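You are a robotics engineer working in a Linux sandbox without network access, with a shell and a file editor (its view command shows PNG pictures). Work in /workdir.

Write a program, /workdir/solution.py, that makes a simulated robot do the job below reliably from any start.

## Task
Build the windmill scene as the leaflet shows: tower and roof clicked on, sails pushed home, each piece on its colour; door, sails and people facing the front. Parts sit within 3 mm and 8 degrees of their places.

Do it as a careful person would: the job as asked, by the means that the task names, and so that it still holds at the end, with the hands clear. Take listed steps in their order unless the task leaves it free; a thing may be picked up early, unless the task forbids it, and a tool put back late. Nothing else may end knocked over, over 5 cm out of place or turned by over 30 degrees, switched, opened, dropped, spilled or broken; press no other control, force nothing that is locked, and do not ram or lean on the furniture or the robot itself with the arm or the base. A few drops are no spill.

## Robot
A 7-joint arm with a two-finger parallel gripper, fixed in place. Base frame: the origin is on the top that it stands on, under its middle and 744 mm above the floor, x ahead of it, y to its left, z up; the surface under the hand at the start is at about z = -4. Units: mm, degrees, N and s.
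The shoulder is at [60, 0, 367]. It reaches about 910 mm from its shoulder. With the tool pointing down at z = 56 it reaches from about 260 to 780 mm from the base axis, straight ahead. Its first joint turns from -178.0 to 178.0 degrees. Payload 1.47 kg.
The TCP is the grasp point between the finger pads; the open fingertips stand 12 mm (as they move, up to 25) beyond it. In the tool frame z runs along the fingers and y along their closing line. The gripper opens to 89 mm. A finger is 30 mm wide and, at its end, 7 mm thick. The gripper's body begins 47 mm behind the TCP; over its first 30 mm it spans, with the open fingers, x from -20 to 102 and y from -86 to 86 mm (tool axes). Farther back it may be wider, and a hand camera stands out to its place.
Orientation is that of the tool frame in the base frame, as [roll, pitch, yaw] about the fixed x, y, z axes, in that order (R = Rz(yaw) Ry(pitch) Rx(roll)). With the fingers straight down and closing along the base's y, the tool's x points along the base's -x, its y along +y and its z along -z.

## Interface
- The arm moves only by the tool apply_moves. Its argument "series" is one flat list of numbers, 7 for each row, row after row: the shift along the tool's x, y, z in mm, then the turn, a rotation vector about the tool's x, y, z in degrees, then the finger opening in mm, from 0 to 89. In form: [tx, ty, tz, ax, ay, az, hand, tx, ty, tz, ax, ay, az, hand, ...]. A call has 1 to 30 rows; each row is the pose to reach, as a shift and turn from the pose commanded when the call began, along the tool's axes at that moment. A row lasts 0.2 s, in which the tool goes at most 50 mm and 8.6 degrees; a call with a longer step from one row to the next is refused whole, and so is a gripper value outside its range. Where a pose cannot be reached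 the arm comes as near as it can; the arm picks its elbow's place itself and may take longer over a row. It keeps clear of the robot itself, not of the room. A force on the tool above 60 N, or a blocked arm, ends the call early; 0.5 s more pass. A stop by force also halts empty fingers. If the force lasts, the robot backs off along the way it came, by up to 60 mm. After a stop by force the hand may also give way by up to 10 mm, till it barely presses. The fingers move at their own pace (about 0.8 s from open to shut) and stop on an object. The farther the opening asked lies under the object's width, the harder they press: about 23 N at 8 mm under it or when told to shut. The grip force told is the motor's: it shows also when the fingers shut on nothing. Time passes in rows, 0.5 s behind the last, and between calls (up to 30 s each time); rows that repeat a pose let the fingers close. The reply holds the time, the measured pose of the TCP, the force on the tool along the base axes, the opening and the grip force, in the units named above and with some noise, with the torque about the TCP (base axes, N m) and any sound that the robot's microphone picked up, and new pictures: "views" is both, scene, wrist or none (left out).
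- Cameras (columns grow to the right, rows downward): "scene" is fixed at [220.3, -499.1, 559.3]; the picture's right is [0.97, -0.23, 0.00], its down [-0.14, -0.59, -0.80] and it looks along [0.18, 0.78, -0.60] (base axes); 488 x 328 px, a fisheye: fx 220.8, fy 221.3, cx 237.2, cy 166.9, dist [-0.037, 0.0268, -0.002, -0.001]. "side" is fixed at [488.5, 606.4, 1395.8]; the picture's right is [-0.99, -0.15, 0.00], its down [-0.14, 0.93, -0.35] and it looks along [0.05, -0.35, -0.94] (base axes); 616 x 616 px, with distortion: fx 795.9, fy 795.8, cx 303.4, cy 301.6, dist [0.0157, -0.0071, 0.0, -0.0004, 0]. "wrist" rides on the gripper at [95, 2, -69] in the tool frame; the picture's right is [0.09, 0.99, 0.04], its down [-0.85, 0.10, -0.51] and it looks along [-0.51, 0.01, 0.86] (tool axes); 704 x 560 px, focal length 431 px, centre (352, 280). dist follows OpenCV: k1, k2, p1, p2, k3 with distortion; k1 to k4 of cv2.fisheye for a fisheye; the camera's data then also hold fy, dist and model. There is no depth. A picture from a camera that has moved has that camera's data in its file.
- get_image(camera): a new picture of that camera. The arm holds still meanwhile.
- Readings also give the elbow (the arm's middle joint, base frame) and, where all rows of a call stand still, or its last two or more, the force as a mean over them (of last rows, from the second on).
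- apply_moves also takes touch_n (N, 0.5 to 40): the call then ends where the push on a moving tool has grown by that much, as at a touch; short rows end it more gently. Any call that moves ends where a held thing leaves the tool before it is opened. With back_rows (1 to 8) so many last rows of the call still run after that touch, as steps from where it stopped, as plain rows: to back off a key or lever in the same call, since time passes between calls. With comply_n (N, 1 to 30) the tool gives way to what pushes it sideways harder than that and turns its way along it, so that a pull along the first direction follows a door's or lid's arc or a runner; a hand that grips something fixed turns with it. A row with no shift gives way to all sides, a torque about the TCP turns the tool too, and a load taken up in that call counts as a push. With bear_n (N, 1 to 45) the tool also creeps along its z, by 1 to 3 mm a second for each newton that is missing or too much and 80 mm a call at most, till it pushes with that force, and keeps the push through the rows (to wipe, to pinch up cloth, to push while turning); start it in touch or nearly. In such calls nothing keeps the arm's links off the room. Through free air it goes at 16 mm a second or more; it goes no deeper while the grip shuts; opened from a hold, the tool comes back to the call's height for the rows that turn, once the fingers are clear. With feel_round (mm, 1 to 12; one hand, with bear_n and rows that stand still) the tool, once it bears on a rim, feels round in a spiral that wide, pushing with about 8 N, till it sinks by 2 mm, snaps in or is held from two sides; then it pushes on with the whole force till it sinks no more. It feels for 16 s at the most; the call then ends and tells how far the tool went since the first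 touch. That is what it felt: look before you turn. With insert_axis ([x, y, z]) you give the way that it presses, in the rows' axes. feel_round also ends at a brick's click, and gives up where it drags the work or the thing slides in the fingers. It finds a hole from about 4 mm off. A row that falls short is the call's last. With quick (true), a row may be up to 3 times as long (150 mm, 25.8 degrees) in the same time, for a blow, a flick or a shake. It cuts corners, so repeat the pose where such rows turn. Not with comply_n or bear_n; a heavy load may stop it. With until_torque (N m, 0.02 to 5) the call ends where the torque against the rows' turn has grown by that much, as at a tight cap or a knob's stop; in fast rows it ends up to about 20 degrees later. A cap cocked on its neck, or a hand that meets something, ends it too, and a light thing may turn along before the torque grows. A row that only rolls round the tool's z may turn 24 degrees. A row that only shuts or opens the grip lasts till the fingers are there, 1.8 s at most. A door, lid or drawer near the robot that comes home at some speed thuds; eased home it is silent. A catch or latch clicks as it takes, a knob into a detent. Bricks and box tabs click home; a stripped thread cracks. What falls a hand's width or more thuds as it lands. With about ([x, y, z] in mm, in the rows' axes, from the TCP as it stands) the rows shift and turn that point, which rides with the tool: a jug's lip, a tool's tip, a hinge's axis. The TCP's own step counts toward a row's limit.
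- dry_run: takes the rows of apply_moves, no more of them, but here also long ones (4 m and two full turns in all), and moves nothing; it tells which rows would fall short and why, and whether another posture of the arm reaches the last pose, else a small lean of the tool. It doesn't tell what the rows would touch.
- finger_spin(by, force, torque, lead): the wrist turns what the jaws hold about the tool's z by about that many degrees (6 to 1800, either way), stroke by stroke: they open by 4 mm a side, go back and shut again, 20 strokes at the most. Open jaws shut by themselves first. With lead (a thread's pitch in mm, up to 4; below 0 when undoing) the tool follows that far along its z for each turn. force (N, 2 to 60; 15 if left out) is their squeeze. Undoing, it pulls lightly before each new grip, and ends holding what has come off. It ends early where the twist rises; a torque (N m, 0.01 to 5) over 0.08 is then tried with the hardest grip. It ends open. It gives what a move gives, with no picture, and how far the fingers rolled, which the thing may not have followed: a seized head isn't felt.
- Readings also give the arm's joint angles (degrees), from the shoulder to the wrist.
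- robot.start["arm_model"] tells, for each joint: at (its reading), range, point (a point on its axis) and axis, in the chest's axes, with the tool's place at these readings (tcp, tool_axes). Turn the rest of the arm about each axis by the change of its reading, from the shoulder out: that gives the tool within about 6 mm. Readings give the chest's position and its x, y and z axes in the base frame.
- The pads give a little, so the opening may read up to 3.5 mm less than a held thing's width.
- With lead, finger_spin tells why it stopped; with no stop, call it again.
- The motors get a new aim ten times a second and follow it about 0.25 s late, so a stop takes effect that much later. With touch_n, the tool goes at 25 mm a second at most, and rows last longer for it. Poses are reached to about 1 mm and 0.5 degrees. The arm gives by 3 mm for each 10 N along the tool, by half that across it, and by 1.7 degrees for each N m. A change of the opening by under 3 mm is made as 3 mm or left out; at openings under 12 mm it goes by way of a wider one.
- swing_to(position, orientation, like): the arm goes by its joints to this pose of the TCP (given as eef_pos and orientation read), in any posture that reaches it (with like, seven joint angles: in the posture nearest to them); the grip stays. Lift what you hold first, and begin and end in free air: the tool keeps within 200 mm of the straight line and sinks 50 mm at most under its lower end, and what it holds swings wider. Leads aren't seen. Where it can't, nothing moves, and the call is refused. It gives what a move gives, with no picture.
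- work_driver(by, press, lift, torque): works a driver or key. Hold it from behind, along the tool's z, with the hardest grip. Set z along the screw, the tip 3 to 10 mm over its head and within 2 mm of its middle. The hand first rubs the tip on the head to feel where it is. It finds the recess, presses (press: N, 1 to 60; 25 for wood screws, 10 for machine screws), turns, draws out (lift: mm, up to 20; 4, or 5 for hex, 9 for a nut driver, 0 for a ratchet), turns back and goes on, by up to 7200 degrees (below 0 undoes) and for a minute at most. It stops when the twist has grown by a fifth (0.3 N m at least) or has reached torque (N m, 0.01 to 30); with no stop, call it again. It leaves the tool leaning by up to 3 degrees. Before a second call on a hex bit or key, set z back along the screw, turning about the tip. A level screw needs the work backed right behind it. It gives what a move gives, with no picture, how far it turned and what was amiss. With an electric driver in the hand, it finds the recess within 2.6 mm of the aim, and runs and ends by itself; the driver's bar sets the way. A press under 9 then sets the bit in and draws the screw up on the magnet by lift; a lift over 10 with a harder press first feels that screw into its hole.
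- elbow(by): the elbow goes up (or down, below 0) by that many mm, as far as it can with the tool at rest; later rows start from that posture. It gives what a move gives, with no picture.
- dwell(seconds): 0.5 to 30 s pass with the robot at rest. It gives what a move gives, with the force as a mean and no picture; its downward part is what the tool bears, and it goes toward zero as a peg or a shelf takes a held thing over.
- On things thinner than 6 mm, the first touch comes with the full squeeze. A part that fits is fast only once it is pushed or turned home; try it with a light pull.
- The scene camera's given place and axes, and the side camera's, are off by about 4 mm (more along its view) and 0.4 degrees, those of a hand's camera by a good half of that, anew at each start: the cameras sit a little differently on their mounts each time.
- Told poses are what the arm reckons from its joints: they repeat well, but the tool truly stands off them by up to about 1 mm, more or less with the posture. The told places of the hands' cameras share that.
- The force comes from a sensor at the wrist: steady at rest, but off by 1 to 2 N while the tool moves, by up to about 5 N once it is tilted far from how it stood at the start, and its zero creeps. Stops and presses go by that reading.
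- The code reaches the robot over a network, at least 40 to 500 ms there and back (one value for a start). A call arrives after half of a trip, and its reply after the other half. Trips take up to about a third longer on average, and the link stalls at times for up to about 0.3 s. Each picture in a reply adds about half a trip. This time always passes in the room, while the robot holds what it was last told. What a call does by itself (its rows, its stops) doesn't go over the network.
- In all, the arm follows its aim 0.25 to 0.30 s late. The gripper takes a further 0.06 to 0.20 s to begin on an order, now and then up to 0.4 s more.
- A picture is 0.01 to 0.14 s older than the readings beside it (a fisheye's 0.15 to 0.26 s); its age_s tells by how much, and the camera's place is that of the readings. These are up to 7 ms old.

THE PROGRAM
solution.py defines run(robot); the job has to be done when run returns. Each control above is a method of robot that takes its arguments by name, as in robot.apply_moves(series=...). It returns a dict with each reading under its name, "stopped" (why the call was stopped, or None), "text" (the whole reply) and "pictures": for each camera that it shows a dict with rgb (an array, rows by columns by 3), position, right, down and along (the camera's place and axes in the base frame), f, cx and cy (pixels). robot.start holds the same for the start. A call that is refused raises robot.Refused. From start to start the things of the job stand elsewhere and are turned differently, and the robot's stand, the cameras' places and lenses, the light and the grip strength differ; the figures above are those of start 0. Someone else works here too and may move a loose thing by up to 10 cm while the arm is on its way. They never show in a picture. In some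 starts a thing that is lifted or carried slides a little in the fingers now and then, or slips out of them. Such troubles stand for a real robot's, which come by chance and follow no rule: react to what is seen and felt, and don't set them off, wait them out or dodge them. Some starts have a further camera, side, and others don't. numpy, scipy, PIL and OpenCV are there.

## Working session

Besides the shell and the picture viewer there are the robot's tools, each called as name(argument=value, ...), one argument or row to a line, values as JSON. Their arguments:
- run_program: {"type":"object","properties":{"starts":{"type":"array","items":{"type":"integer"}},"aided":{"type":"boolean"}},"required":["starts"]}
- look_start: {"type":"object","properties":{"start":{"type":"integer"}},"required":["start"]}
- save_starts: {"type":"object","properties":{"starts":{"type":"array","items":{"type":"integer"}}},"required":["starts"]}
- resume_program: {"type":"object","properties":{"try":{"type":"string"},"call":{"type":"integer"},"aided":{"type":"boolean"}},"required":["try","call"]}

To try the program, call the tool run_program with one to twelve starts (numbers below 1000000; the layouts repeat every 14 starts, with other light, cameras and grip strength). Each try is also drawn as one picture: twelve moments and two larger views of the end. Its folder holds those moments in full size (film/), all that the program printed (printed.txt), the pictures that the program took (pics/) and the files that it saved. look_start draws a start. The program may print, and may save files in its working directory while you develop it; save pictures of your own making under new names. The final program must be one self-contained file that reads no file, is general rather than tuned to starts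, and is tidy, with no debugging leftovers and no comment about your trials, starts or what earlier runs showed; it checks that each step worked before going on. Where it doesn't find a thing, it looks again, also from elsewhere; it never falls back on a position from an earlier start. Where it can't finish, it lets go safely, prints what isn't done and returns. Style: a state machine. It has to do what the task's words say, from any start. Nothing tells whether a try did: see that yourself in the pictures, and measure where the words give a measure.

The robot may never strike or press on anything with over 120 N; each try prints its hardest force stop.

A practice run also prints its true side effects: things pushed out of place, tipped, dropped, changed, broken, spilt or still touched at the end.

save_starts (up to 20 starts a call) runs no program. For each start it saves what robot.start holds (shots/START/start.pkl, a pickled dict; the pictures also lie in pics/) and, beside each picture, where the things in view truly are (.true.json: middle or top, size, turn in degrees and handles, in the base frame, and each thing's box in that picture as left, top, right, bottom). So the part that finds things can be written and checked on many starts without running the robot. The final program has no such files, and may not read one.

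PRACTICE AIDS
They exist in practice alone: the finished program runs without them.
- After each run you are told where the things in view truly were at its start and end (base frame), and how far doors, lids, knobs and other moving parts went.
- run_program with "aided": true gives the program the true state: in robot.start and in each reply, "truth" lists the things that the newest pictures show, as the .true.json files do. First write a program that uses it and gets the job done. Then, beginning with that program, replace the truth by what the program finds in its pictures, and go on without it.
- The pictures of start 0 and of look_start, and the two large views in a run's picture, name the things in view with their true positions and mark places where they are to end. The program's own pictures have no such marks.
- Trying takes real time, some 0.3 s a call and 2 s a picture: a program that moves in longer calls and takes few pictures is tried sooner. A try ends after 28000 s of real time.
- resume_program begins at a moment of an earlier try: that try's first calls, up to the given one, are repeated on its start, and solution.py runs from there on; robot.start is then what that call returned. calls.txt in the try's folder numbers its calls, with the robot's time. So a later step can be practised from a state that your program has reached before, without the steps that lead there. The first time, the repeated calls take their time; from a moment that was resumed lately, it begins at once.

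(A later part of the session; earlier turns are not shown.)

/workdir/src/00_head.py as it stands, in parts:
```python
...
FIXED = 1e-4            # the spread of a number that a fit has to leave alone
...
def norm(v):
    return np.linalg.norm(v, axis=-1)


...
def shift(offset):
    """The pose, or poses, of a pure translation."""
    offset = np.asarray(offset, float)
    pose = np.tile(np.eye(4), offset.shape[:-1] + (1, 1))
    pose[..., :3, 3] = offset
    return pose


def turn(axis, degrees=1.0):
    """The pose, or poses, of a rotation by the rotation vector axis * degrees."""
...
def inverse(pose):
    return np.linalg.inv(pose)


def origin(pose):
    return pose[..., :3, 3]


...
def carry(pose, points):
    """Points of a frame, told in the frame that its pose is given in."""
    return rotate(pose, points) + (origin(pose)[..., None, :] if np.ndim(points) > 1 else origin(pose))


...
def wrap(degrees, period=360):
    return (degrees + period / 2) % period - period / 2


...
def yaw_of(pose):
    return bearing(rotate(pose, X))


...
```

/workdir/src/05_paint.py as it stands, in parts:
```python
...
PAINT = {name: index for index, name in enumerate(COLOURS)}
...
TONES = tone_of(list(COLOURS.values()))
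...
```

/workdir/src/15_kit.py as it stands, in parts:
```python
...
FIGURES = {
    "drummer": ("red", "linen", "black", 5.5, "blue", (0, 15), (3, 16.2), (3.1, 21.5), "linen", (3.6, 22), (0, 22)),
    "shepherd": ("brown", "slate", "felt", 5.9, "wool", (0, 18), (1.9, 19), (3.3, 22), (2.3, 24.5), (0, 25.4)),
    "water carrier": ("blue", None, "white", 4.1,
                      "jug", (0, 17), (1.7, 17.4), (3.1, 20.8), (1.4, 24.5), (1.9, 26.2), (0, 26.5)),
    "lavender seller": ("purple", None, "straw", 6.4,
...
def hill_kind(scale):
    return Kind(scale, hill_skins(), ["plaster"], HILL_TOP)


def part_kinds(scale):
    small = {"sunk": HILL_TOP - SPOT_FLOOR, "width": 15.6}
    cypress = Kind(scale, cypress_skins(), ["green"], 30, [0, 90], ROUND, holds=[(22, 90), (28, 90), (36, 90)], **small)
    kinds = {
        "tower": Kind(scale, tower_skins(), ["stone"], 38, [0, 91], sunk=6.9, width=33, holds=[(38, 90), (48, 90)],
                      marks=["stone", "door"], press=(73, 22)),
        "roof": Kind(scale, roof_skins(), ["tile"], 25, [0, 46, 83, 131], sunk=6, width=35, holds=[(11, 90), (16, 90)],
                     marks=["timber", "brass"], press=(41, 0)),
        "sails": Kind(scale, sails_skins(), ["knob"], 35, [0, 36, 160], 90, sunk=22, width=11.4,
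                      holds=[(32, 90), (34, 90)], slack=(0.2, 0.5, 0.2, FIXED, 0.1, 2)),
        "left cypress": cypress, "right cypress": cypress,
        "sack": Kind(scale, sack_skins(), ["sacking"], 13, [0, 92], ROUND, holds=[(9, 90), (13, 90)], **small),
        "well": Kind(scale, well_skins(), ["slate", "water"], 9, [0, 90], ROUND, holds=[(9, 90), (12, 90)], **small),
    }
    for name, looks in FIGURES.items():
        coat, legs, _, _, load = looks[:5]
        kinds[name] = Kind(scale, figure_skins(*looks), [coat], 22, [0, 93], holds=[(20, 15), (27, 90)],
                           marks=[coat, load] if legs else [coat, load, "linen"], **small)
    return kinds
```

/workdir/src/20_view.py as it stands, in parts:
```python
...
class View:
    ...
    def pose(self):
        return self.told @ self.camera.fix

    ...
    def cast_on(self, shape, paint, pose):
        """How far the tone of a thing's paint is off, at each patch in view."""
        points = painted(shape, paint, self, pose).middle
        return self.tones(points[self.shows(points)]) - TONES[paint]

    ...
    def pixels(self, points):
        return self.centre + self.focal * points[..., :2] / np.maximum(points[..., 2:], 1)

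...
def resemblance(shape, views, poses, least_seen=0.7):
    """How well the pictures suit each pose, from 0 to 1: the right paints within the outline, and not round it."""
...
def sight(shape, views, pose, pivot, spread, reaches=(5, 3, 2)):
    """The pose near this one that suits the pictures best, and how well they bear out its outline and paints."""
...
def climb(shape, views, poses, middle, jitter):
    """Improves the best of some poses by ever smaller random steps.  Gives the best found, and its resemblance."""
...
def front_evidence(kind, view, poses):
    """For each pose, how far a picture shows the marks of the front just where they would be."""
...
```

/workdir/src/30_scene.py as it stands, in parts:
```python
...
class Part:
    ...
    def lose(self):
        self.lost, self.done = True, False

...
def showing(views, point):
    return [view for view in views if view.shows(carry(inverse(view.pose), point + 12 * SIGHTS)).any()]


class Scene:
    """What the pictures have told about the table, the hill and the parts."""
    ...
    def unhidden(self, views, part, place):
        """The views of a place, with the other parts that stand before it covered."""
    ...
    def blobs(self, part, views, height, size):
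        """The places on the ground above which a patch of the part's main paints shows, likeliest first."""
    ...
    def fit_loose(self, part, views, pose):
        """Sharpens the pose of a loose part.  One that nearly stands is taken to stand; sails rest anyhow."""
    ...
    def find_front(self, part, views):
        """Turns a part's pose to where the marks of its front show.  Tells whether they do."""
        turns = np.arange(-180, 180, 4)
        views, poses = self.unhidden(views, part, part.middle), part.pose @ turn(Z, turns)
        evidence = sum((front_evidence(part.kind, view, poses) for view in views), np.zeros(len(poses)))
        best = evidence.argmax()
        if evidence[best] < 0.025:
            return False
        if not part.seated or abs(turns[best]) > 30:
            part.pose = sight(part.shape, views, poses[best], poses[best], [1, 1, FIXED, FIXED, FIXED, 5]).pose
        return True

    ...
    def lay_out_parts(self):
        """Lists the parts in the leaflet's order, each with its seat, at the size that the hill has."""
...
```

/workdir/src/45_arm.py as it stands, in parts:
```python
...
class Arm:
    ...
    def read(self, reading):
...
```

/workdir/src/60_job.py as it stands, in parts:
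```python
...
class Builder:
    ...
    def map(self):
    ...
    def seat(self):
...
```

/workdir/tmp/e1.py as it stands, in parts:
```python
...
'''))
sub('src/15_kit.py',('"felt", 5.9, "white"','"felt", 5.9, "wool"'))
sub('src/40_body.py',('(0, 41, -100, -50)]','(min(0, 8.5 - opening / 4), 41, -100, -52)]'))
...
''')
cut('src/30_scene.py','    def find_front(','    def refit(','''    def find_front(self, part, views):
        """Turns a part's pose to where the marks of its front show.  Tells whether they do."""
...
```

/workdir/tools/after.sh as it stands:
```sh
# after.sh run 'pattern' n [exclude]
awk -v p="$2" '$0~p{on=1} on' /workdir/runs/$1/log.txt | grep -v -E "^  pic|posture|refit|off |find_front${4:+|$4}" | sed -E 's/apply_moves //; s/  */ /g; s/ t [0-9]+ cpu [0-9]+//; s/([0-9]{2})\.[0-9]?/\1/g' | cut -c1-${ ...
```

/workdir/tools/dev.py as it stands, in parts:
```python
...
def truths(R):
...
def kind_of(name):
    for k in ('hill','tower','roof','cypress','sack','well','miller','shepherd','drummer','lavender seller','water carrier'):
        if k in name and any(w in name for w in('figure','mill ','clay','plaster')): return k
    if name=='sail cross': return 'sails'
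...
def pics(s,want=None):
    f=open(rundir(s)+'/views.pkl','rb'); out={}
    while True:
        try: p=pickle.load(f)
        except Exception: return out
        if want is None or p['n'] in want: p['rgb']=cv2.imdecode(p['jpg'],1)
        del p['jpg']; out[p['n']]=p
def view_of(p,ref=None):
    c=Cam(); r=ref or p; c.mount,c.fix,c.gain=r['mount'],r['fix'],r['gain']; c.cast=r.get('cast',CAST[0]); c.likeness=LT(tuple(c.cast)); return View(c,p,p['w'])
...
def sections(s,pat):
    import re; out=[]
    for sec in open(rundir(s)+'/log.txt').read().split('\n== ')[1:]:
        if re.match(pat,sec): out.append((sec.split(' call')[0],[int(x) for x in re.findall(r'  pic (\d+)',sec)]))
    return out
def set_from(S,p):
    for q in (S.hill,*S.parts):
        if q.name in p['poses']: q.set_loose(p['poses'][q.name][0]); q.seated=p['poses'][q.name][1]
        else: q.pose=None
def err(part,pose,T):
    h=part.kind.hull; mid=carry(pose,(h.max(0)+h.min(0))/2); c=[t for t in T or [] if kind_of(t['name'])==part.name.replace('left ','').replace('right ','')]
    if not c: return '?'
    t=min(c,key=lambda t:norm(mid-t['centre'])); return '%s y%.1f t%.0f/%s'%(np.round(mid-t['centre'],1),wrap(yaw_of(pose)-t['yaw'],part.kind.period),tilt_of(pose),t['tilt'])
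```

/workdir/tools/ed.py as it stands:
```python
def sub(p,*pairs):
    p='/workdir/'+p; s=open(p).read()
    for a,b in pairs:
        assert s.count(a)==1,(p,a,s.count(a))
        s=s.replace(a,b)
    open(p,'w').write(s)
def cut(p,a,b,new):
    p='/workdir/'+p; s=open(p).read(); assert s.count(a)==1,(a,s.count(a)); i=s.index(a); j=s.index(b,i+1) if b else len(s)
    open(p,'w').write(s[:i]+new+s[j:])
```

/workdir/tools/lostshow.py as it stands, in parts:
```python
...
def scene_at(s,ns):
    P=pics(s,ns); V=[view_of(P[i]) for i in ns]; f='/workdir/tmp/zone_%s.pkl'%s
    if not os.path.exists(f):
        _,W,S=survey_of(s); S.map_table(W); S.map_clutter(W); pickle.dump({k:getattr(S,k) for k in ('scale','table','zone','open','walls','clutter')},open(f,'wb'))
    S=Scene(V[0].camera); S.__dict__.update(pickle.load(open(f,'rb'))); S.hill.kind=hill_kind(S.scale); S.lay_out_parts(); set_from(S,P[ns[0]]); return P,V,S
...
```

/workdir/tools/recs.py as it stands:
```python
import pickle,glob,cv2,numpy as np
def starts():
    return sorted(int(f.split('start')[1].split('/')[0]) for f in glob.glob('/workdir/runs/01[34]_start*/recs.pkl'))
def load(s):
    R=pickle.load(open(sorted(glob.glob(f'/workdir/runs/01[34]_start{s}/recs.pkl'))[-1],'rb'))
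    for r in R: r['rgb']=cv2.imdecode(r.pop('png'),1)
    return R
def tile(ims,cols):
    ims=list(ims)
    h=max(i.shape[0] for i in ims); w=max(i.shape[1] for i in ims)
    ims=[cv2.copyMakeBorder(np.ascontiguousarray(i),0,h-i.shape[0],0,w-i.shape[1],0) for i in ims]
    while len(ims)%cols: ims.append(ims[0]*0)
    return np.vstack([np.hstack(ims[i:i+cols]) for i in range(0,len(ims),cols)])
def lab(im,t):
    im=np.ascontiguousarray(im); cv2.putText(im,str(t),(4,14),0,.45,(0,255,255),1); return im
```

```bash
cd /workdir/tools; nproc; cat > t50.py <<'E'
# how well does the check see a seated part that is turned?
from dev import *
import multiprocessing as mp
cv2.setNumThreads(1)
def work(run):
    secs=[(n,p) for n,p in sections(run,'CHECK') if len(p)>=2 and (n[6:] in FIGURES or n[6:] in('tower','roof'))]
    P=pics(run,[i for _,p in secs for i in p]); out=[]; last=P[max(P)]; seen=set()
    S=None
    for n,ps in secs:
        if n in seen or ps[-1]+1 not in P: continue
        seen.add(n)
        V=[view_of(P[i],last) for i in ps]
        if S is None:
            S=Scene(V[0].camera); S.scale,S.table=last['scale'],last['table']; S.hill.kind=hill_kind(S.scale); S.lay_out_parts()
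        set_from(S,P[ps[-1]+1]); part=[q for q in S.parts if q.name==n[6:]][0]
        if not part.seated: continue
        t=[t for i in ps for t in P[i]['truth'] or [] if kind_of(t['name'])==part.name]
        if not t: continue
        true=part.pose@turn(Z,t[0]['yaw']-yaw_of(part.pose))
        views=S.unhidden(V,part,part.middle); mouth=true@shift(part.kind.sunk*Z)
        turns=np.arange(-42,43,6)+np.random.default_rng(len(out)).uniform(-3,3)
        fits=[sight(part.shape,views,true@turn(Z,d),mouth,[1,1,1,1,1,4],(8,5,3,2)) for d in turns]
        tt=np.arange(-180,180,4); ev=sum(front_evidence(part.kind,v,true@turn(Z,tt)) for v in views)
        out.append((run,part.name,turns,[wrap(yaw_of(f.pose)-t[0]['yaw']) for f in fits],[f.quality for f in fits],tt[ev.argmax()],ev.max()))
    return out
if __name__=='__main__':
    runs=[os.path.basename(d) for d in sorted(glob.glob('/workdir/runs/02[2359]_*'))]
    with mp.Pool(2) as p: R=sum(p.map(work,runs,1),[])
    pickle.dump(R,open('/workdir/tmp/t50.pkl','wb'))
E
time python t50.py; python - <<'E'
import pickle,numpy as np
np.set_printoptions(suppress=True,precision=1,linewidth=200)
R=pickle.load(open('/workdir/tmp/t50.pkl','rb'))
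for name in dict.fromkeys(r[1] for r in R):
    L=[r for r in R if r[1]==name]; E=np.array([r[3] for r in L]); Q=np.array([r[4] for r in L])
    print(name,len(L),'converged by start',(abs(E)<4).mean(0).round(1))
    print('    best-q err',np.sort(abs(E[np.arange(len(L)),Q.argmax(1)]))[::-1][:5],'near err',np.sort(abs(E[:,7]))[::-1][:4],'evidence err',np.sort([abs(r[5]) for r in L])[::-1][:6])
E
```

```text
2
tower 28 converged by start [0.  0.  0.  0.  0.1 0.6 1.  1.  1.  0.4 0.  0.  0.  0.  0. ]
    best-q err [35.1 11.2 10.3  0.7  0.6] near err [1.  0.8 0.6 0.6] evidence err [0 0 0 0 0 0]
roof 27 converged by start [0.  0.  0.  0.  0.  0.4 0.9 1.  0.9 0.2 0.  0.  0.  0.  0. ]
    best-q err [55.  54.3 48.2 48.  47.4] near err [1.4 1.3 1.  0.9] evidence err [4 4 4 4 0 0]
drummer 27 converged by start [0.  0.4 0.8 1.  1.  1.  1.  1.  1.  1.  1.  1.  0.9 0.3 0.1]
    best-q err [3.2 1.6 1.4 1.2 1.2] near err [1.5 1.  0.9 0.9] evidence err [8 8 8 8 8 4]
shepherd 28 converged by start [0.1 0.2 0.9 1.  1.  1.  1.  1.  1.  1.  1.  1.  0.9 0.5 0. ]
    best-q err [1.8 1.8 1.3 1.3 1.1] near err [1.3 0.9 0.9 0.9] evidence err [4 4 4 4 4 0]
water carrier 28 converged by start [0.  0.1 0.6 1.  1.  1.  1.  1.  1.  1.  1.  0.9 0.1 0.  0. ]
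    best-q err [1.5 1.3 1.2 1.1 1. ] near err [1.4 1.2 1.1 1. ] evidence err [4 0 0 0 0 0]
lavender seller 28 converged by start [0.  0.4 0.8 1.  1.  1.  1.  1.  1.  1.  1.  0.9 0.5 0.1 0. ]
    best-q err [1.4 1.2 0.9 0.9 0.8] near err [1.5 1.  0.9 0.9] evidence err [4 4 4 4 4 4]
miller 28 converged by start [0.  0.4 0.9 1.  1.  1.  1.  1.  1.  1.  1.  0.9 0.7 0.1 0. ]
    best-q err [9.  1.2 1.1 1.  0.9] near err [2.8 1.2 1.  0.9] evidence err [12  8  4  4  4  4]
real	1m14.346s
user	2m22.334s
sys	0m2.331s
```

```bash
cd /workdir; python - <<'E'
import sys; sys.path.insert(0,'tools')
from ed import *
sub('src/30_scene.py',("if not part.seated or abs(turns[best]) > 30:","if not part.seated or abs(turns[best]) > (6 if part.kind.press else 20):"))
sub('src/15_kit.py',('marks=["stone", "door"], press=(73, 22)),','marks=["stone", "door"], press=(73, 22), slack=(FIXED, 1, 2, FIXED, 2, FIXED)),'))
E
grep -n "abs(turns\[best\])" src/30_scene.py; grep -n 'press=(73' src/15_kit.py; bash tools/after.sh 029_start50 'DROP sack' 70 | cut -c1-190
```

```text
276:        if not part.seated or abs(turns[best]) > (6 if part.kind.press else 20):
155:                      marks=["stone", "door"], press=(73, 22), slack=(FIXED, 1, 2, FIXED, 2, FIXED)),
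 DROP sack [329 467 139]
SETBACK seat: the part slipped from the fingers
== RECOVER sack call 664
 LOST sack recover
== SEARCH sack call 667
 search sack 12 False [0.55, 0.55, 0.37, 0.36] [330 467 38] ERR [-1.9 11 10] yaw 0.0 tilt 0.0/75
 search sack 4 False [0.3, 0.3, 0.29, 0.27] [330 467 38] ERR [-1.9 11 10] yaw 0.0 tilt 0.0/75
== SEARCH sack call 708
 search sack 13 False [0.65, 0.65, 0.35, 0.35] [330 467 38] ERR [-1.9 11 10] yaw 0.0 tilt 0.0/75
 search sack 4 False [0.31, 0.27, 0.27, 0.25] [330 467 38] ERR [-1.9 11 10] yaw 0.0 tilt 0.0/75
== SEARCH sack call 752
 search sack 12 False [0.57, 0.57, 0.36, 0.33] [330 467 38] ERR [-1.9 11 10] yaw 0.0 tilt 0.0/75
 search sack 4 False [0.32, 0.3, 0.28, 0.28] [330 467 38] ERR [-1.9 11 10] yaw 0.0 tilt 0.0/75
== SEARCH sack call 791
 search sack 12 False [0.67, 0.67, 0.38, 0.34] [330 467 38] ERR [-1.9 11 10] yaw 0.0 tilt 0.0/75
 search sack 4 False [0.28, 0.27, 0.27, 0.25] [330 467 38] ERR [-1.9 11 10] yaw 0.0 tilt 0.0/75
== SEARCH sack call 831
 search sack 12 False [0.59, 0.59, 0.37, 0.34] [330 467 38] ERR [-1.9 11 10] yaw 0.0 tilt 0.0/75
 search sack 4 False [0.3, 0.29, 0.26, 0.26] [330 467 38] ERR [-1.9 11 10] yaw 0.0 tilt 0.0/75
== SEARCH sack call 871
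 search sack 12 False [0.6, 0.6, 0.35, 0.34] [330 467 38] ERR [-1.9 11 10] yaw 0.0 tilt 0.0/75
 search sack 4 False [0.31, 0.28, 0.27, 0.25] [330 467 38] ERR [-1.9 11 10] yaw 0.0 tilt 0.0/75
== SEARCH sack call 911
 search sack 12 False [0.57, 0.57, 0.38, 0.38] [330 467 38] ERR [-1.9 11 10] yaw 0.0 tilt 0.0/75
 search sack 4 False [0.31, 0.3, 0.29, 0.27] [330 467 38] ERR [-1.9 11 10] yaw 0.0 tilt 0.0/75
== SEARCH sack call 950
 search sack 14 False [0.62, 0.61, 0.34, 0.33] [330 467 38] ERR [-1.9 11 10] yaw 0.0 tilt 0.0/75
 search sack 4 False [0.3, 0.28, 0.28, 0.23] [330 467 38] ERR [-1.9 11 10] yaw 0.0 tilt 0.0/75
== SEARCH sack call 997
 search sack 12 False [0.6, 0.6, 0.36, 0.33] [330 467 38] ERR [-1.9 11 10] yaw 0.0 tilt 0.0/75
 search sack 4 False [0.3, 0.3, 0.28, 0.26] [330 467 38] ERR [-1.9 11 10] yaw 0.0 tilt 0.0/75
== SEARCH sack call 1037
 search sack 12 False [0.59, 0.59, 0.34, 0.33] [330 467 38] ERR [-1.9 11 10] yaw 0.0 tilt 0.0/75
 search sack 4 False [0.31, 0.29, 0.26, 0.26] [330 467 38] ERR [-1.9 11 10] yaw 0.0 tilt 0.0/75
== SEARCH sack call 1077
 search sack 12 False [0.57, 0.57, 0.38, 0.35] [330 467 38] ERR [-1.9 11 10] yaw 0.0 tilt 0.0/75
 search sack 4 False [0.3, 0.29, 0.28, 0.27] [330 467 38] ERR [-1.9 11 10] yaw 0.0 tilt 0.0/75
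== SEARCH sack call 1116
 search sack 12 False [0.59, 0.59, 0.37, 0.36] [330 467 38] ERR [-1.9 11 10] yaw 0.0 tilt 0.0/75
 search sack 4 False [0.31, 0.29, 0.29, 0.27] [330 467 38] ERR [-1.9 11 10] yaw 0.0 tilt 0.0/75
== SEARCH sack call 1155
 search sack 13 False [0.57, 0.57, 0.37, 0.37] [330 467 38] ERR [-1.9 11 10] yaw 0.0 tilt 0.0/75
 search sack 4 False [0.3, 0.3, 0.29, 0.28] [330 467 38] ERR [-1.9 11 10] yaw 0.0 tilt 0.0/75
== SEARCH sack call 1198
 search sack 12 False [0.59, 0.59, 0.35, 0.35] [330 467 38] ERR [-1.9 11 10] yaw 0.0 tilt 0.0/75
 search sack 4 False [0.3, 0.3, 0.29, 0.25] [330 467 38] ERR [-1.9 11 10] yaw 0.0 tilt 0.0/75
== SEARCH sack call 1237
 search sack 12 False [0.64, 0.64, 0.37, 0.34] [330 467 38] ERR [-1.9 11 10] yaw 0.0 tilt 0.0/75
 search sack 4 False [0.29, 0.29, 0.28, 0.26] [330 467 38] ERR [-1.9 11 10] yaw 0.0 tilt 0.0/75
== INSPECT well call 1277
 search well 2 True [0.65, 0.65, 0.63, 0.63] [ 282 -134 9.4] ERR [ 0.7 0.3 -0. ] yaw 0.0 tilt 0.0/0
 basin 0.43
 basin 0.57
== PICK well call 1285
 grip cost 1.9 pitch 8 aside 2 h 9 spin -60 [-41 -7.5 9.7 164 8.6 30 15]
 confirm_place well 1 q 0.64 [ 0.1 -0.3 -0. ] [0. 0. 0.] ERR [ 0.8 -0. -0. ] yaw 0.0 tilt 0.0/0
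 1290 [10 -0. 75 0. -0. -0. 37] at [283, -135, 33] F [1.82, 0.59, -0.17] w 37 
 gripped 25 of 25
== SEAT well call 1293
 measure_load well 1 q 0.46 [-0. 0. 1.4] [-0. 0.2 -0. ] ERR [-0.8 0.8 1.4] yaw 0.0 tilt 0.3/0
 1299 [10 0.3 69 0. 0.2 0. 0. ] at [366, 223, 69] F [1.83, 0.81, -0.61] w 25 
 measure_load well 1 q 0.42 [-0. -0.1 -0. ] [-0. 0.1 0. ] ERR [-0.1 1. 1.9] yaw 0.0 tilt 0.3/0
 measure_load well 1 q 0.42 [-5.3 -0. -2.4] [-0.2 8.2 0.3] ERR [0.3 0.7 1.5] yaw 0.0 tilt 0.3/0
 1301 [ 1.3 -0.1 9.6 0. 0.1 -0. 0. ] at [367, 223, 59] F [1.84, 0.46, -0.26] w 25 
 1302 [ 2.2 -0. 15 -0. 0. -0. 0. ] at [367, 224, 50] F [1.4, 0.2, 0.4] w 25 stopped in row 11: tou 
 1303 [ 0. 0. 0. 0. -0. -0. 0.] at [367, 224, 50] F [1.63, 0.1, 0.15] w 25 
 1304 [ 0. 0. 0. 0. -0. -0. 37] at [367, 223, 50] F [1.55, 0.35, -0.07] w 37 
 1305 [-12 -0.2 -88 -0. -0.2 -0. 37] at [367, 222, 140] F [1.4, 0.8, 0.1] w 37 
== CHECK well call 1305
 measure_seated well 2 True 0.51 ERR [0.4 0.5 0.6] yaw 0.0 tilt 0.6/0
```

```bash
cd /workdir; grep -n -A40 "DROP sack" runs/029_start50/log.txt | grep -E "pic|search" | cut -c1-120 | sed -n 12,20p; cat tools/t46.py; cat tools/lostshow.py
```

```text
571-  pic 158 call 696 [-129.3 -356.1  444.4] az 104 el 59
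572-   search sack 12 False [0.55, 0.55, 0.37, 0.36] [330.1 467.8  38.8]  ERR [-1.9 11.8 10.6] yaw 0.0 tilt 0.0/75
573-  pic 159 call 701 [306.8 595.3 263.5] az 100 el 60
574-  pic 160 call 703 [230.  384.3 263.8] az -140 el 60
575-  pic 161 call 705 [534.9 468.3 258.5] az 0 el 47
576-  pic 162 call 708 [121.7 543.7 193.6] az 160 el 35
577-   search sack 4 False [0.3, 0.3, 0.29, 0.27] [330.1 467.8  38.8]  ERR [-1.9 11.8 10.6] yaw 0.0 tilt 0.0/75
580-  pic 163 call 715 [ -98.8 -441.3  457.6] az -103 el 69
581-  pic 164 call 717 [ 224.4 -440.   457.4] az -63 el 69
from lostshow import *
import re
from multiprocessing import Pool
cv2.setNumThreads(1)
def cases():
    out=[]
    for d in sorted(glob.glob('/workdir/runs/0[23]*/log.txt')):
        s=d.split('/')[-2]; log=open(d).read()
        if not os.path.exists(d.replace('log.txt','views.pkl')): continue
        for m in re.finditer(r'LOST ([a-z ]*) recover',log):
            n=int(re.findall(r'  pic (\d+)',log[:m.start()])[-1]); ns=[x for _,x in sections(s,'SEARCH') if x and x[0]>n]
            k=re.search(r'search %s (\d+)'%m.group(1),log[m.start():])
            if ns and k: out.append((s,m.group(1),ns[0],int(k.group(1))))
    return out
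def one(c):
    s,name,ns,k=c; P,V,S=scene_at(s,ns); p=[q for q in S.parts if q.name==name][0]; p.lose(); T=truths([P[i] for i in ns]); was=p.middle
    for q in S.parts: q.done=q.seated
    c=[t for t in T if kind_of(t['name'])==name.replace('left ','').replace('right ','') and min(norm(q.middle-t['centre']) for q in S.neighbours(p))>15]
    if not c: return None
    t=c[0]; t0=time.time(); ok=S.search(p,V[:k]); how='survey'
    if not ok and len(V)>k: ok=S.search(p,V[k:k+4]+(V[:k] if os.environ.get('ALL') else [])); how='close'
    h=p.kind.hull; e=norm(carry(p.pose,(h.max(0)+h.min(0))/2)-t['centre'])
    good=ok and e<15 and abs(tilt_of(p.pose)-t['tilt'])<25
    return good,'%s %s %s %s e%.0f t%.0f/%s hill%d d%.0f %.0fs'%(s[1:].replace('_start','/'),name,how,ok,e,tilt_of(p.pose),t['tilt'],S.over_hill(np.array(t['centre'],float)),norm((was-t['centre'])[:2]),time.time()-t0)
if __name__=='__main__':
    C=cases()
    for s in {c[0] for c in C}: scene_at(s,[20])
    with Pool(2) as pool: R=[r for r in pool.map(one,C,1) if r]
    print(len(R),'cases; distances',sorted(int(re.search(r' d(\d+)',r[1]).group(1)) for r in R)); print(*[r[1] for r in R if not r[0] or 'close' in r[1]],sep='\n')
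from dev import *
def after_drop(s,name,k=0):
    import re; log=open(rundir(s)+'/log.txt').read(); n=int(re.findall(r'  pic (\d+)',log[:log.index('DROP '+name)])[-1])
    return [x for _,x in sections(s,'SEARCH') if x and x[0]>n][k]
def scene_at(s,ns):
    P=pics(s,ns); V=[view_of(P[i]) for i in ns]; f='/workdir/tmp/zone_%s.pkl'%s
    if not os.path.exists(f):
        _,W,S=survey_of(s); S.map_table(W); S.map_clutter(W); pickle.dump({k:getattr(S,k) for k in ('scale','table','zone','open','walls','clutter')},open(f,'wb'))
    S=Scene(V[0].camera); S.__dict__.update(pickle.load(open(f,'rb'))); S.hill.kind=hill_kind(S.scale); S.lay_out_parts(); set_from(S,P[ns[0]]); return P,V,S
if __name__=='__main__':
    ims=[]
    for a in sys.argv[1:]:
        s,name=a.split(':'); ns=after_drop(s,name); P=pics(s,ns+[ns[-1]+1,ns[-1]+2]); best=[]
        for n,p in P.items():
            if 'rgb' not in p: continue
            v=view_of(p)
            for t in p['truth']:
                if kind_of(t['name'])==name:
                    q=carry(inverse(v.pose),np.array(t['centre'],float))
                    if v.shows(q): best.append((norm(q),n,v.pixels(q),v))
        for d,n,c,v in sorted(best,key=lambda b:b[0])[:2]:
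            k=250/(2*75*v.focal/d); im=cv2.warpAffine((255*np.clip((v.rgb*v.camera.gain)[:,:,::-1]/255,0,1)**.7).astype(np.uint8),np.array([[k,0,125-k*c[0]],[0,k,125-k*c[1]]]),(250,250),flags=cv2.INTER_CUBIC)
            ims.append(cv2.putText(im,'%s %d d%.0f'%(s[-2:],n,d),(2,12),0,.45,(0,255,255)))
    cv2.imwrite('/workdir/tmp/a.png',tile(ims,min(6,len(ims)) if len(ims)!=8 else 4))
```

```bash
cd /workdir/tools; cat > crop2.py <<'E'
# crop2.py RUN x,y,z half pics...
from dev import *
s=sys.argv[1]; c3=np.array(sys.argv[2].split(','),float); h=float(sys.argv[3]); ns=[int(x) for x in sys.argv[4:]]; P=pics(s,ns); ims=[]
for n in ns:
    v=view_of(P[n]); q=carry(inverse(v.pose),c3); c=v.pixels(q); k=300/(2*h*v.focal/norm(q))
    ims.append(lab(cv2.warpAffine((255*np.clip((v.rgb*v.camera.gain)[:,:,::-1]/255,0,1)**.7).astype(np.uint8),np.array([[k,0,150-k*c[0]],[0,k,150-k*c[1]]]),(300,300),flags=cv2.INTER_CUBIC),n))
cv2.imwrite('/workdir/tmp/a.png',tile(ims,min(4,len(ims))))
E
python crop2.py 029_start50 332,456,29 60 159 160 161 162
```

```text
(no output)
```

View /workdir/tmp/a.png

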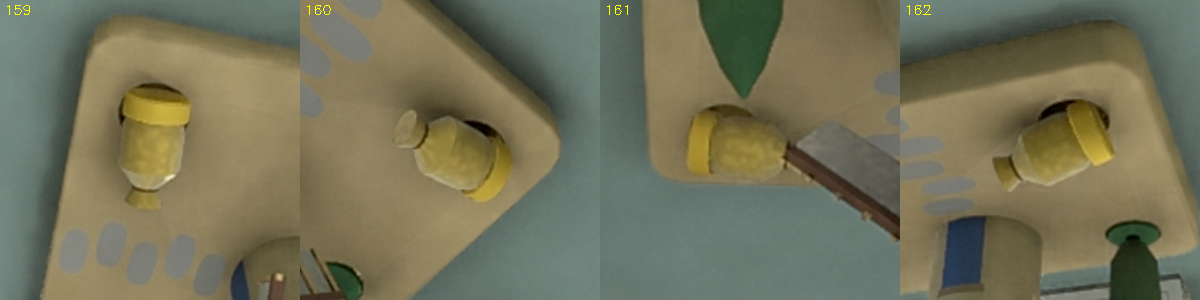

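```bash
cd /workdir/tools; cat ../src/05_paint.py | sed -n 1,50p; cat > t51.py <<'E'
from lostshow import *
s='029_start50'; ns=[159,160,161,162]
P,V,S=scene_at(s,ns); p=[q for q in S.parts if q.name=='sack'][0]; p.lose(); p.tries=2
for q in S.parts: q.done=q.seated
t=[t for t in truths([P[i] for i in ns]) if kind_of(t['name'])=='sack'][0]; print(t)
k=p.kind
for tilt,rests in zip(k.tilts,k.rests):
    B=S.blobs(p,V,carry(rests,k.middle)[:,2].min(),k.radius/2); print(tilt,B)
    for place in list(B[:2])+[np.array([*t['centre'][:2],B[0][2]])]:
        pose,sc=climb(p.shape,S.unhidden(V,p,place),shift(place)@rests,k.middle,[k.radius/4,k.radius/4,4,5,5,8]); f=S.fit_loose(p,V,pose); print(place,sc,f.quality,err(p,pose,[t]),err(p,f.pose,[t]))
best=[]
for yaw in range(0,360,15):
    pose=turn(Z,yaw)@turn(Y,75); pose=shift(np.array(t['centre'])-carry(pose,k.height/2*Z))@pose
    f=S.fit_loose(p,V,pose); best.append((round(f.quality,2),yaw,err(p,f.pose,[t]),resemblance(p.shape,V,f.pose[None])))
print(sorted(best)[::-1][:4])
ims=[]
for v in V:
    q=carry(inverse(v.pose),np.array(t['centre'],float)); c=v.pixels(q); kk=300/(2*60*v.focal/norm(q))
    im=np.stack([v.camera.likeness[PAINT[n]][v.codes] for n in ('plaster','sacking','yellow')],-1)
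    ims.append(cv2.warpAffine(np.uint8(255*im),np.array([[kk,0,150-kk*c[0]],[0,kk,150-kk*c[1]]]),(300,300)))
cv2.imwrite('/workdir/tmp/a.png',tile(ims,4))
E
python t51.py
```

```text
# ---------------------------------------------------------------- colours

# RGB of each paint in a picture that is balanced on the table top.
COLOURS = {
    "table": (80, 100, 92), "plaster": (113, 103, 72), "hollow": (70, 64, 45), "stone": (122, 117, 93),
    "door": (20, 44, 77), "black": (28, 31, 33), "timber": (38, 30, 23), "tile": (108, 55, 38),
    "brass": (49, 43, 18), "axle": (100, 85, 42), "knob": (68, 26, 22), "spar": (56, 41, 31),
    "cloth": (102, 101, 87), "green spot": (26, 54, 31), "green": (24, 42, 25), "brown": (44, 33, 27),
    "red": (80, 26, 28), "yellow": (90, 76, 27), "sacking": (82, 74, 38), "slate": (26, 28, 28),
    "white": (112, 116, 109), "purple": (49, 33, 76), "blue": (24, 42, 82), "water": (30, 50, 67),
    "linen": (86, 86, 76), "skin": (78, 61, 46), "grey": (58, 66, 69), "felt": (35, 33, 31),
    "straw": (127, 112, 61), "bread": (66, 50, 29), "lilac": (78, 70, 101), "jug": (33, 60, 40),
    "wool": (104, 106, 94),
}
PAINT = {name: index for index, name in enumerate(COLOURS)}
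TABLE = PAINT["table"]
DARK = 8                # added to every colour, so that the grain of dark ones counts less


def tone_of(rgb):
    """Logarithmic brightness, and a tint of red against green and blue against both."""
    mix = np.float32([[1 / 3, 1, -0.5], [1 / 3, -1, -0.5], [1 / 3, 0, 1]])
    return np.log(np.asarray(rgb, np.float32) + DARK) @ mix


TONES = tone_of(list(COLOURS.values()))


def colour_code(rgb, cast=0):
    """Sorts colours into 16 steps of brightness and 64 x 64 tints, finest near the table's."""
    tone = tone_of(rgb) - np.float32(TONES[TABLE] + cast)
    light = np.clip(11 + 5 * tone[..., 0], 0, 15).astype(np.uint16)
    tint = np.clip(32 + 9 * np.arcsinh(10 * tone[..., 1:]), 0, 63).astype(np.uint16)
    return (light * 64 + tint[..., 0]) * 64 + tint[..., 1]


def likeness_table(cast=0):
    """How like each paint each coded colour is, from 0 to 1; a last row stands for no paint."""
    steps = np.indices((16, 64, 64), np.float32).reshape(3, -1).T + 0.5
    light, tint = TONES[TABLE, 0] + (steps[:, 0] - 11) / 5, TONES[TABLE, 1:] + np.sinh((steps[:, 1:] - 32) / 9) / 10
    likeness = np.zeros((len(TONES) + 1, len(steps)), np.float32)
    for row, name, tone in zip(likeness, COLOURS, TONES):
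        tone, sharpness = tone + cast * (name != "table"), 0.15 if name == "door" else 0.5
        shade = np.maximum(light - tone[0] - 0.3, 0) / 0.25 + np.maximum(tone[0] - light - 0.6, 0) / 0.35
        strength, hue, off = norm(tone[1:]), unit(tone[1:]), tint - tone[1:]
        row[:] = np.exp(-sharpness * (shade ** 2 + (off @ hue / (0.12 + 0.2 * strength)) ** 2
                                      + (off @ [hue[1], -hue[0]] / (0.09 + 0.16 * strength)) ** 2))
    likeness[TABLE] *= np.exp(-(norm(tint - TONES[TABLE, 1:]) / (0.04 + 1.7 * np.exp(-light))) ** 4)
    return np.where(np.arange(len(likeness))[:, None] == TABLE, likeness, likeness * (1 - likeness[TABLE]))
{'name': 'clay sack', 'centre': [332.0, 456.0, 29.0], 'size': [26.0, 26.0, 44.0], 'yaw': 16.0, 'tilt': 75, 'foot_top_z': [5.0, 52.0]}
0 [[385.   425.    19.13]
 [365.   480.    19.13]
 [405.   485.    19.13]
 [305.   370.    19.13]
 [335.   445.    19.13]]
[385.   425.    19.13] 0.5244922062903402 0.2003129163596432 [ 50.6 -34.9  15.4] y-0.8 t14/75 [ 52.1 -41.2  20.5] y-0.8 t0/75
[365.   480.    19.13] 0.4796737524410973 0.20071987228003293 [32.2 29.2 -2.4] y2.6 t4/75 [30.1 29.8 -2.5] y2.5 t0/75
[332.   456.    19.13] 0.4938890387247968 0.26413023946372455 [10.5  3.6 15.8] y-5.2 t21/75 [14.3  4.2 16.6] y2.3 t46/75
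92 [[380.   420.    19.13]
 [420.   490.    19.13]
 [410.   435.    19.13]
 [355.   485.    19.13]
 [320.   490.    19.13]]
[380.   420.    19.13] 0.5192061964293803 0.18080238080752864 [ 56.8 -28.4  12. ] y2.7 t91/75 [ 57.8 -29.9   9. ] y2.8 t80/75
[420.   490.    19.13] 0.5825100420553271 0.20292798223227582 [ 87.5  21.5 -11.1] y6.2 t103/75 [ 87.6  22.8 -10. ] y6.6 t103/75
[332.   456.    19.13] 0.5599577026231238 0.29432043786741363 [-15.3  -7.5  -7.8] y-5.9 t105/75 [-12.4  -6.4 -10.5] y-5.4 t120/75
[(np.float64(0.4), 315, '[ 0.5 -0.2 -0.9] y5.1 t78/75', array([0.41])), (np.float64(0.4), 300, '[ 0.5 -0.2 -0.8] y6.7 t77/75', array([0.41])), (np.float64(0.4), 285, '[ 0.5 -0.2 -0.9] y6.2 t77/75', array([0.41])), (np.float64(0.4), 270, '[ 0.5 -0.2 -0.9] y1.4 t77/75', array([0.41]))]
```

View /workdir/tmp/a.png

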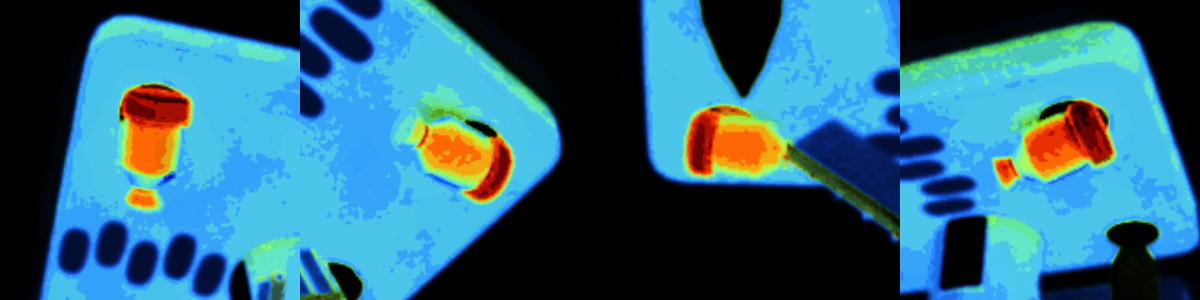

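```bash
cd /workdir/tools; cat > t52.py <<'E'
from dev import *
import multiprocessing as mp
cv2.setNumThreads(1)
def work(run):
    secs=[p for n,p in sections(run,'CHECK sack') if len(p)>=2]; ins=[p for n,p in sections(run,'INSPECT sack') if len(p)>=2]
    if not secs: return None
    P=pics(run,secs[0]+ins[0]); last=P[max(P)]; K=part_kinds(last['scale'])['sack']; H=hill_kind(last['scale']); out=[]
    for ps,k,paint,nm in ((ins[0],K,'sacking','sack'),(secs[0],K,'sacking','sack'),(secs[0],H,'plaster','hill'),(ins[0],K,'yellow','sack')):
        V=[view_of(P[i],last) for i in ps]; pose=P[ps[-1]+1]['poses'][nm][0]
        out.append(np.median(np.vstack([v.cast_on(k.shape,PAINT[paint],pose) for v in V]),0)-V[0].camera.cast+TONES[PAINT[paint]])
    return run,np.array(out)
if __name__=='__main__':
    runs=[os.path.basename(d) for d in sorted(glob.glob('/workdir/runs/02[23459]_*')) if os.path.exists(d+'/views.pkl')]
    with mp.Pool(2) as p: R=[r for r in p.map(work,runs,1) if r]
    A=np.array([r[1] for r in R]); print(len(R))
    for i,n in enumerate(['sacking','sacking','plaster','yellow']): print(n,TONES[PAINT[n]],'mean',A[:,i].mean(0),'sd',A[:,i].std(0),'min',A[:,i].min(0),'max',A[:,i].max(0))
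    print('sack-plaster',np.sort((A[:,1]-A[:,2])[:,2]))
E
python t52.py
```

```text
26
sacking [ 4.25  0.09 -0.62] mean [ 4.17  0.07 -0.57] sd [0.15 0.05 0.12] min [ 3.92 -0.18 -0.71] max [ 4.49  0.13 -0.04]
sacking [ 4.25  0.09 -0.62] mean [ 4.08  0.11 -0.65] sd [0.12 0.02 0.08] min [ 3.82  0.08 -0.83] max [ 4.39  0.15 -0.51]
plaster [ 4.63  0.09 -0.37] mean [ 4.39  0.08 -0.37] sd [0.07 0.01 0.02] min [ 4.24  0.07 -0.41] max [ 4.56  0.1  -0.35]
yellow [ 4.19  0.15 -0.95] mean [ 3.99  0.11 -0.87] sd [0.15 0.06 0.22] min [ 3.75 -0.18 -1.33] max [ 4.3   0.18 -0.04]
sack-plaster [-0.48 -0.38 -0.37 -0.36 -0.36 -0.35 -0.34 -0.34 -0.32 -0.31 -0.3  -0.29 -0.29 -0.28 -0.28 -0.27 -0.27 -0.23 -0.22 -0.19 -0.19 -0.19 -0.19 -0.18 -0.14 -0.13]
```

```bash
cd /workdir/tools; cat > t53.py <<'E'
from lostshow import *
import multiprocessing as mp
cv2.setNumThreads(1)
def work(run):
    secs=[p for n,p in sections(run,'CHECK sack') if len(p)>=2]; ins=[p for n,p in sections(run,'INSPECT sack') if len(p)>=2]; seat=[p for n,p in sections(run,'SEAT sack') if len(p)>=2]
    if not secs: return None
    sv=list(range(12))
    P=pics(run,secs[-1]+ins[-1]+seat[-1]+sv); last=P[max(P)]; K=part_kinds(last['scale'])['sack']; out=[]
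    for ps,shape in ((sv,K.shape),(ins[-1],K.shape),(secs[-1],K.seated)):
        V=[view_of(P[i],last) for i in ps]; pose=P[ps[-1]+1 if ps is not sv else 19]['poses']['sack'][0]; V=showing(V,origin(pose))
        out.append(sight(shape,V,pose,pose,[3,3,3,1,1,1]).quality)
    v=view_of(P[seat[-1][1]],last); pose=v.tool@P[seat[-1][1]]['load']; out.append(sight(K.shape,[v],pose,pose,[1,1,1,1,1,1]).quality)
    return out
if __name__=='__main__':
    runs=[os.path.basename(d) for d in sorted(glob.glob('/workdir/runs/02[23459]_*')) if os.path.exists(d+'/views.pkl')]
    with mp.Pool(2) as p: A=np.array([r for r in p.map(work,runs,1) if r])
    for i,n in enumerate(['survey','inspect','check','load']): print(n,np.sort(A[:,i])[:8],np.median(A[:,i]).round(2))
E
python t53.py; cd ..; python - <<'E'
import sys; sys.path.insert(0,'tools')
from ed import *
sub('src/05_paint.py',("    return np.where(np.arange(len(likeness))","    likeness[PAINT[\"sacking\"]] *= 1 - np.exp(-(norm(tint - (TONES[PAINT[\"plaster\"]] + cast)[1:]) / 0.09) ** 4)\n    return np.where(np.arange(len(likeness))"))
E
cd tools; python t53.py; python t51.py | cut -c1-200
```

```text
survey [0.44 0.5  0.52 0.53 0.55 0.56 0.59 0.6 ] 0.62
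inspect [0.51 0.55 0.56 0.57 0.59 0.6  0.61 0.62] 0.64
check [0.31 0.38 0.38 0.4  0.41 0.41 0.43 0.43] 0.45
load [0.18 0.26 0.27 0.31 0.31 0.32 0.33 0.35] 0.41
survey [0.43 0.46 0.49 0.49 0.5  0.51 0.55 0.56] 0.59
inspect [0.43 0.46 0.46 0.49 0.5  0.5  0.51 0.52] 0.54
check [0.3  0.32 0.33 0.35 0.36 0.37 0.37 0.38] 0.4
load [0.17 0.2  0.21 0.25 0.29 0.29 0.3  0.3 ] 0.38
{'name': 'clay sack', 'centre': [332.0, 456.0, 29.0], 'size': [26.0, 26.0, 44.0], 'yaw': 16.0, 'tilt': 75, 'foot_top_z': [5.0, 52.0]}
0 [[385.   425.    19.13]
 [330.   450.    19.13]
 [360.   365.    19.13]
 [-20.   440.    -3.97]
 [435.   430.    19.13]]
[385.   425.    19.13] 0.3799258267210209 0.1744937329963001 [ 63.4 -40.5   8.8] y-7.0 t19/75 [ 65.8 -42.6   9.4] y-6.6 t18/75
[330.   450.    19.13] 0.42797080643784896 0.2378965233214346 [ -4.9 -10.3  12.1] y-2.3 t13/75 [-0.9  0.5 12.4] y-2.2 t0/75
[332.   456.    19.13] 0.43125118598464945 0.2963382875426205 [-3.4 -0.3  6.1] y-2.8 t27/75 [-3.   2.1  6.5] y-2.4 t26/75
92 [[385.   420.    19.13]
 [330.   445.    19.13]
 [-40.   440.    -3.97]
 [305.   365.    19.13]
 [405.   485.    19.13]]
[385.   420.    19.13] 0.4037196499413659 0.14260141292425801 [ 56.2 -38.    3.2] y-3.8 t102/75 [ 56.5 -41.9  15.5] y-1.1 t102/75
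[330.   445.    19.13] 0.5882751844813376 0.3105624789182461 [ -4.7 -14.5  -4.9] y-2.2 t106/75 [ -4.5 -15.1  -4.6] y-0.9 t105/75
[332.   456.    19.13] 0.5388320538915261 0.4394182912254828 [-0.8 -1.6 -0.6] y0.2 t93/75 [ 0.4 -0.2 -1.1] y-4.5 t78/75
[(np.float64(0.44), 315, '[ 0.5 -0.2 -1.1] y6.3 t78/75', array([0.46])), (np.float64(0.44), 300, '[ 0.4 -0.2 -1.1] y7.4 t78/75', array([0.46])), (np.float64(0.44), 285, '[ 0.6 -0.2 -1.1] y7.5 t78/75',
```

```bash
cd /workdir; for k in 0 0.5; do python - $k <<'E'
import sys,re
s=open('src/05_paint.py').read()
s=re.sub(r'    likeness\[PAINT\["sacking"\]\].*\n','',s); s=re.sub(r'    sacking, yellow.*\n','',s); s=re.sub(r'    likeness\[sacking\].*\n','',s)
s=s.replace("    return np.where(np.arange(len(likeness))",'''    sacking, yellow, plaster = (PAINT[name] for name in ("sacking", "yellow", "plaster"))
    likeness[sacking] *= 1 - %s * np.exp(-(norm(tint - (TONES[plaster] + cast)[1:]) / 0.07) ** 4)
    likeness[sacking] = likeness[[sacking, yellow]].max(0)
    return np.where(np.arange(len(likeness))'''%sys.argv[1])
open('src/05_paint.py','w').write(s)
E
cd tools; python t53.py; python t51.py | grep -v '^ \[' | cut -c1-140 | tail -5; cd ..; done
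```

```text
survey [0.5  0.5  0.53 0.54 0.55 0.56 0.6  0.61] 0.64
inspect [0.53 0.57 0.58 0.59 0.6  0.63 0.63 0.64] 0.67
check [0.37 0.39 0.4  0.42 0.43 0.44 0.44 0.46] 0.49
load [0.28 0.32 0.35 0.35 0.39 0.39 0.4  0.41] 0.43
92 [[330.   460.    19.13]
[330.   460.    19.13] 0.6019696178397517 0.35773378999994143 [-4.3 19.4 -5.5] y-4.4 t101/75 [-0.4 15.1 -4.9] y5.7 t100/75
[420.   490.    19.13] 0.5825100420553271 0.20292798223227582 [ 87.5  21.5 -11.1] y6.2 t103/75 [ 87.6  22.8 -10. ] y6.6 t103/75
[332.   456.    19.13] 0.5805726423154931 0.46847640502042165 [ 3.  -3.9  1.3] y4.9 t75/75 [ 0.3 -0.  -0.6] y1.4 t77/75
[(np.float64(0.47), 315, '[ 0.4 -0.1 -0.6] y3.7 t77/75', array([0.55])), (np.float64(0.47), 300, '[ 0.3 -0.  -0.6] y5.2 t77/75', array([0.55
survey [0.49 0.5  0.52 0.53 0.53 0.54 0.59 0.6 ] 0.62
inspect [0.51 0.53 0.56 0.56 0.57 0.59 0.6  0.6 ] 0.63
check [0.38 0.38 0.4  0.42 0.43 0.44 0.44 0.44] 0.49
load [0.28 0.31 0.33 0.34 0.37 0.39 0.39 0.4 ] 0.43
92 [[330.   455.    19.13]
[330.   455.    19.13] 0.6087271627728068 0.4887303561638241 [-1.  -2.  -3.8] y-6.6 t85/75 [ 0.5 -0.1 -1. ] y-2.2 t78/75
[385.   420.    19.13] 0.5222320075373836 0.1932042873376024 [ 56.2 -38.    3.2] y-3.8 t102/75 [ 63.  -43.7  11. ] y-2.7 t101/75
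[332.   456.    19.13] 0.6127605018673854 0.48824294849201033 [ 0.3  1.  -1. ] y-1.6 t79/75 [ 0.4 -0.1 -0.8] y-0.7 t77/75
[(np.float64(0.49), 315, '[ 0.3 -0.1 -0.7] y5.0 t77/75', array([0.57])), (np.float64(0.49), 300, '[ 0.3 -0.1 -0.6] y6.6 t77/75', array([0.57
```

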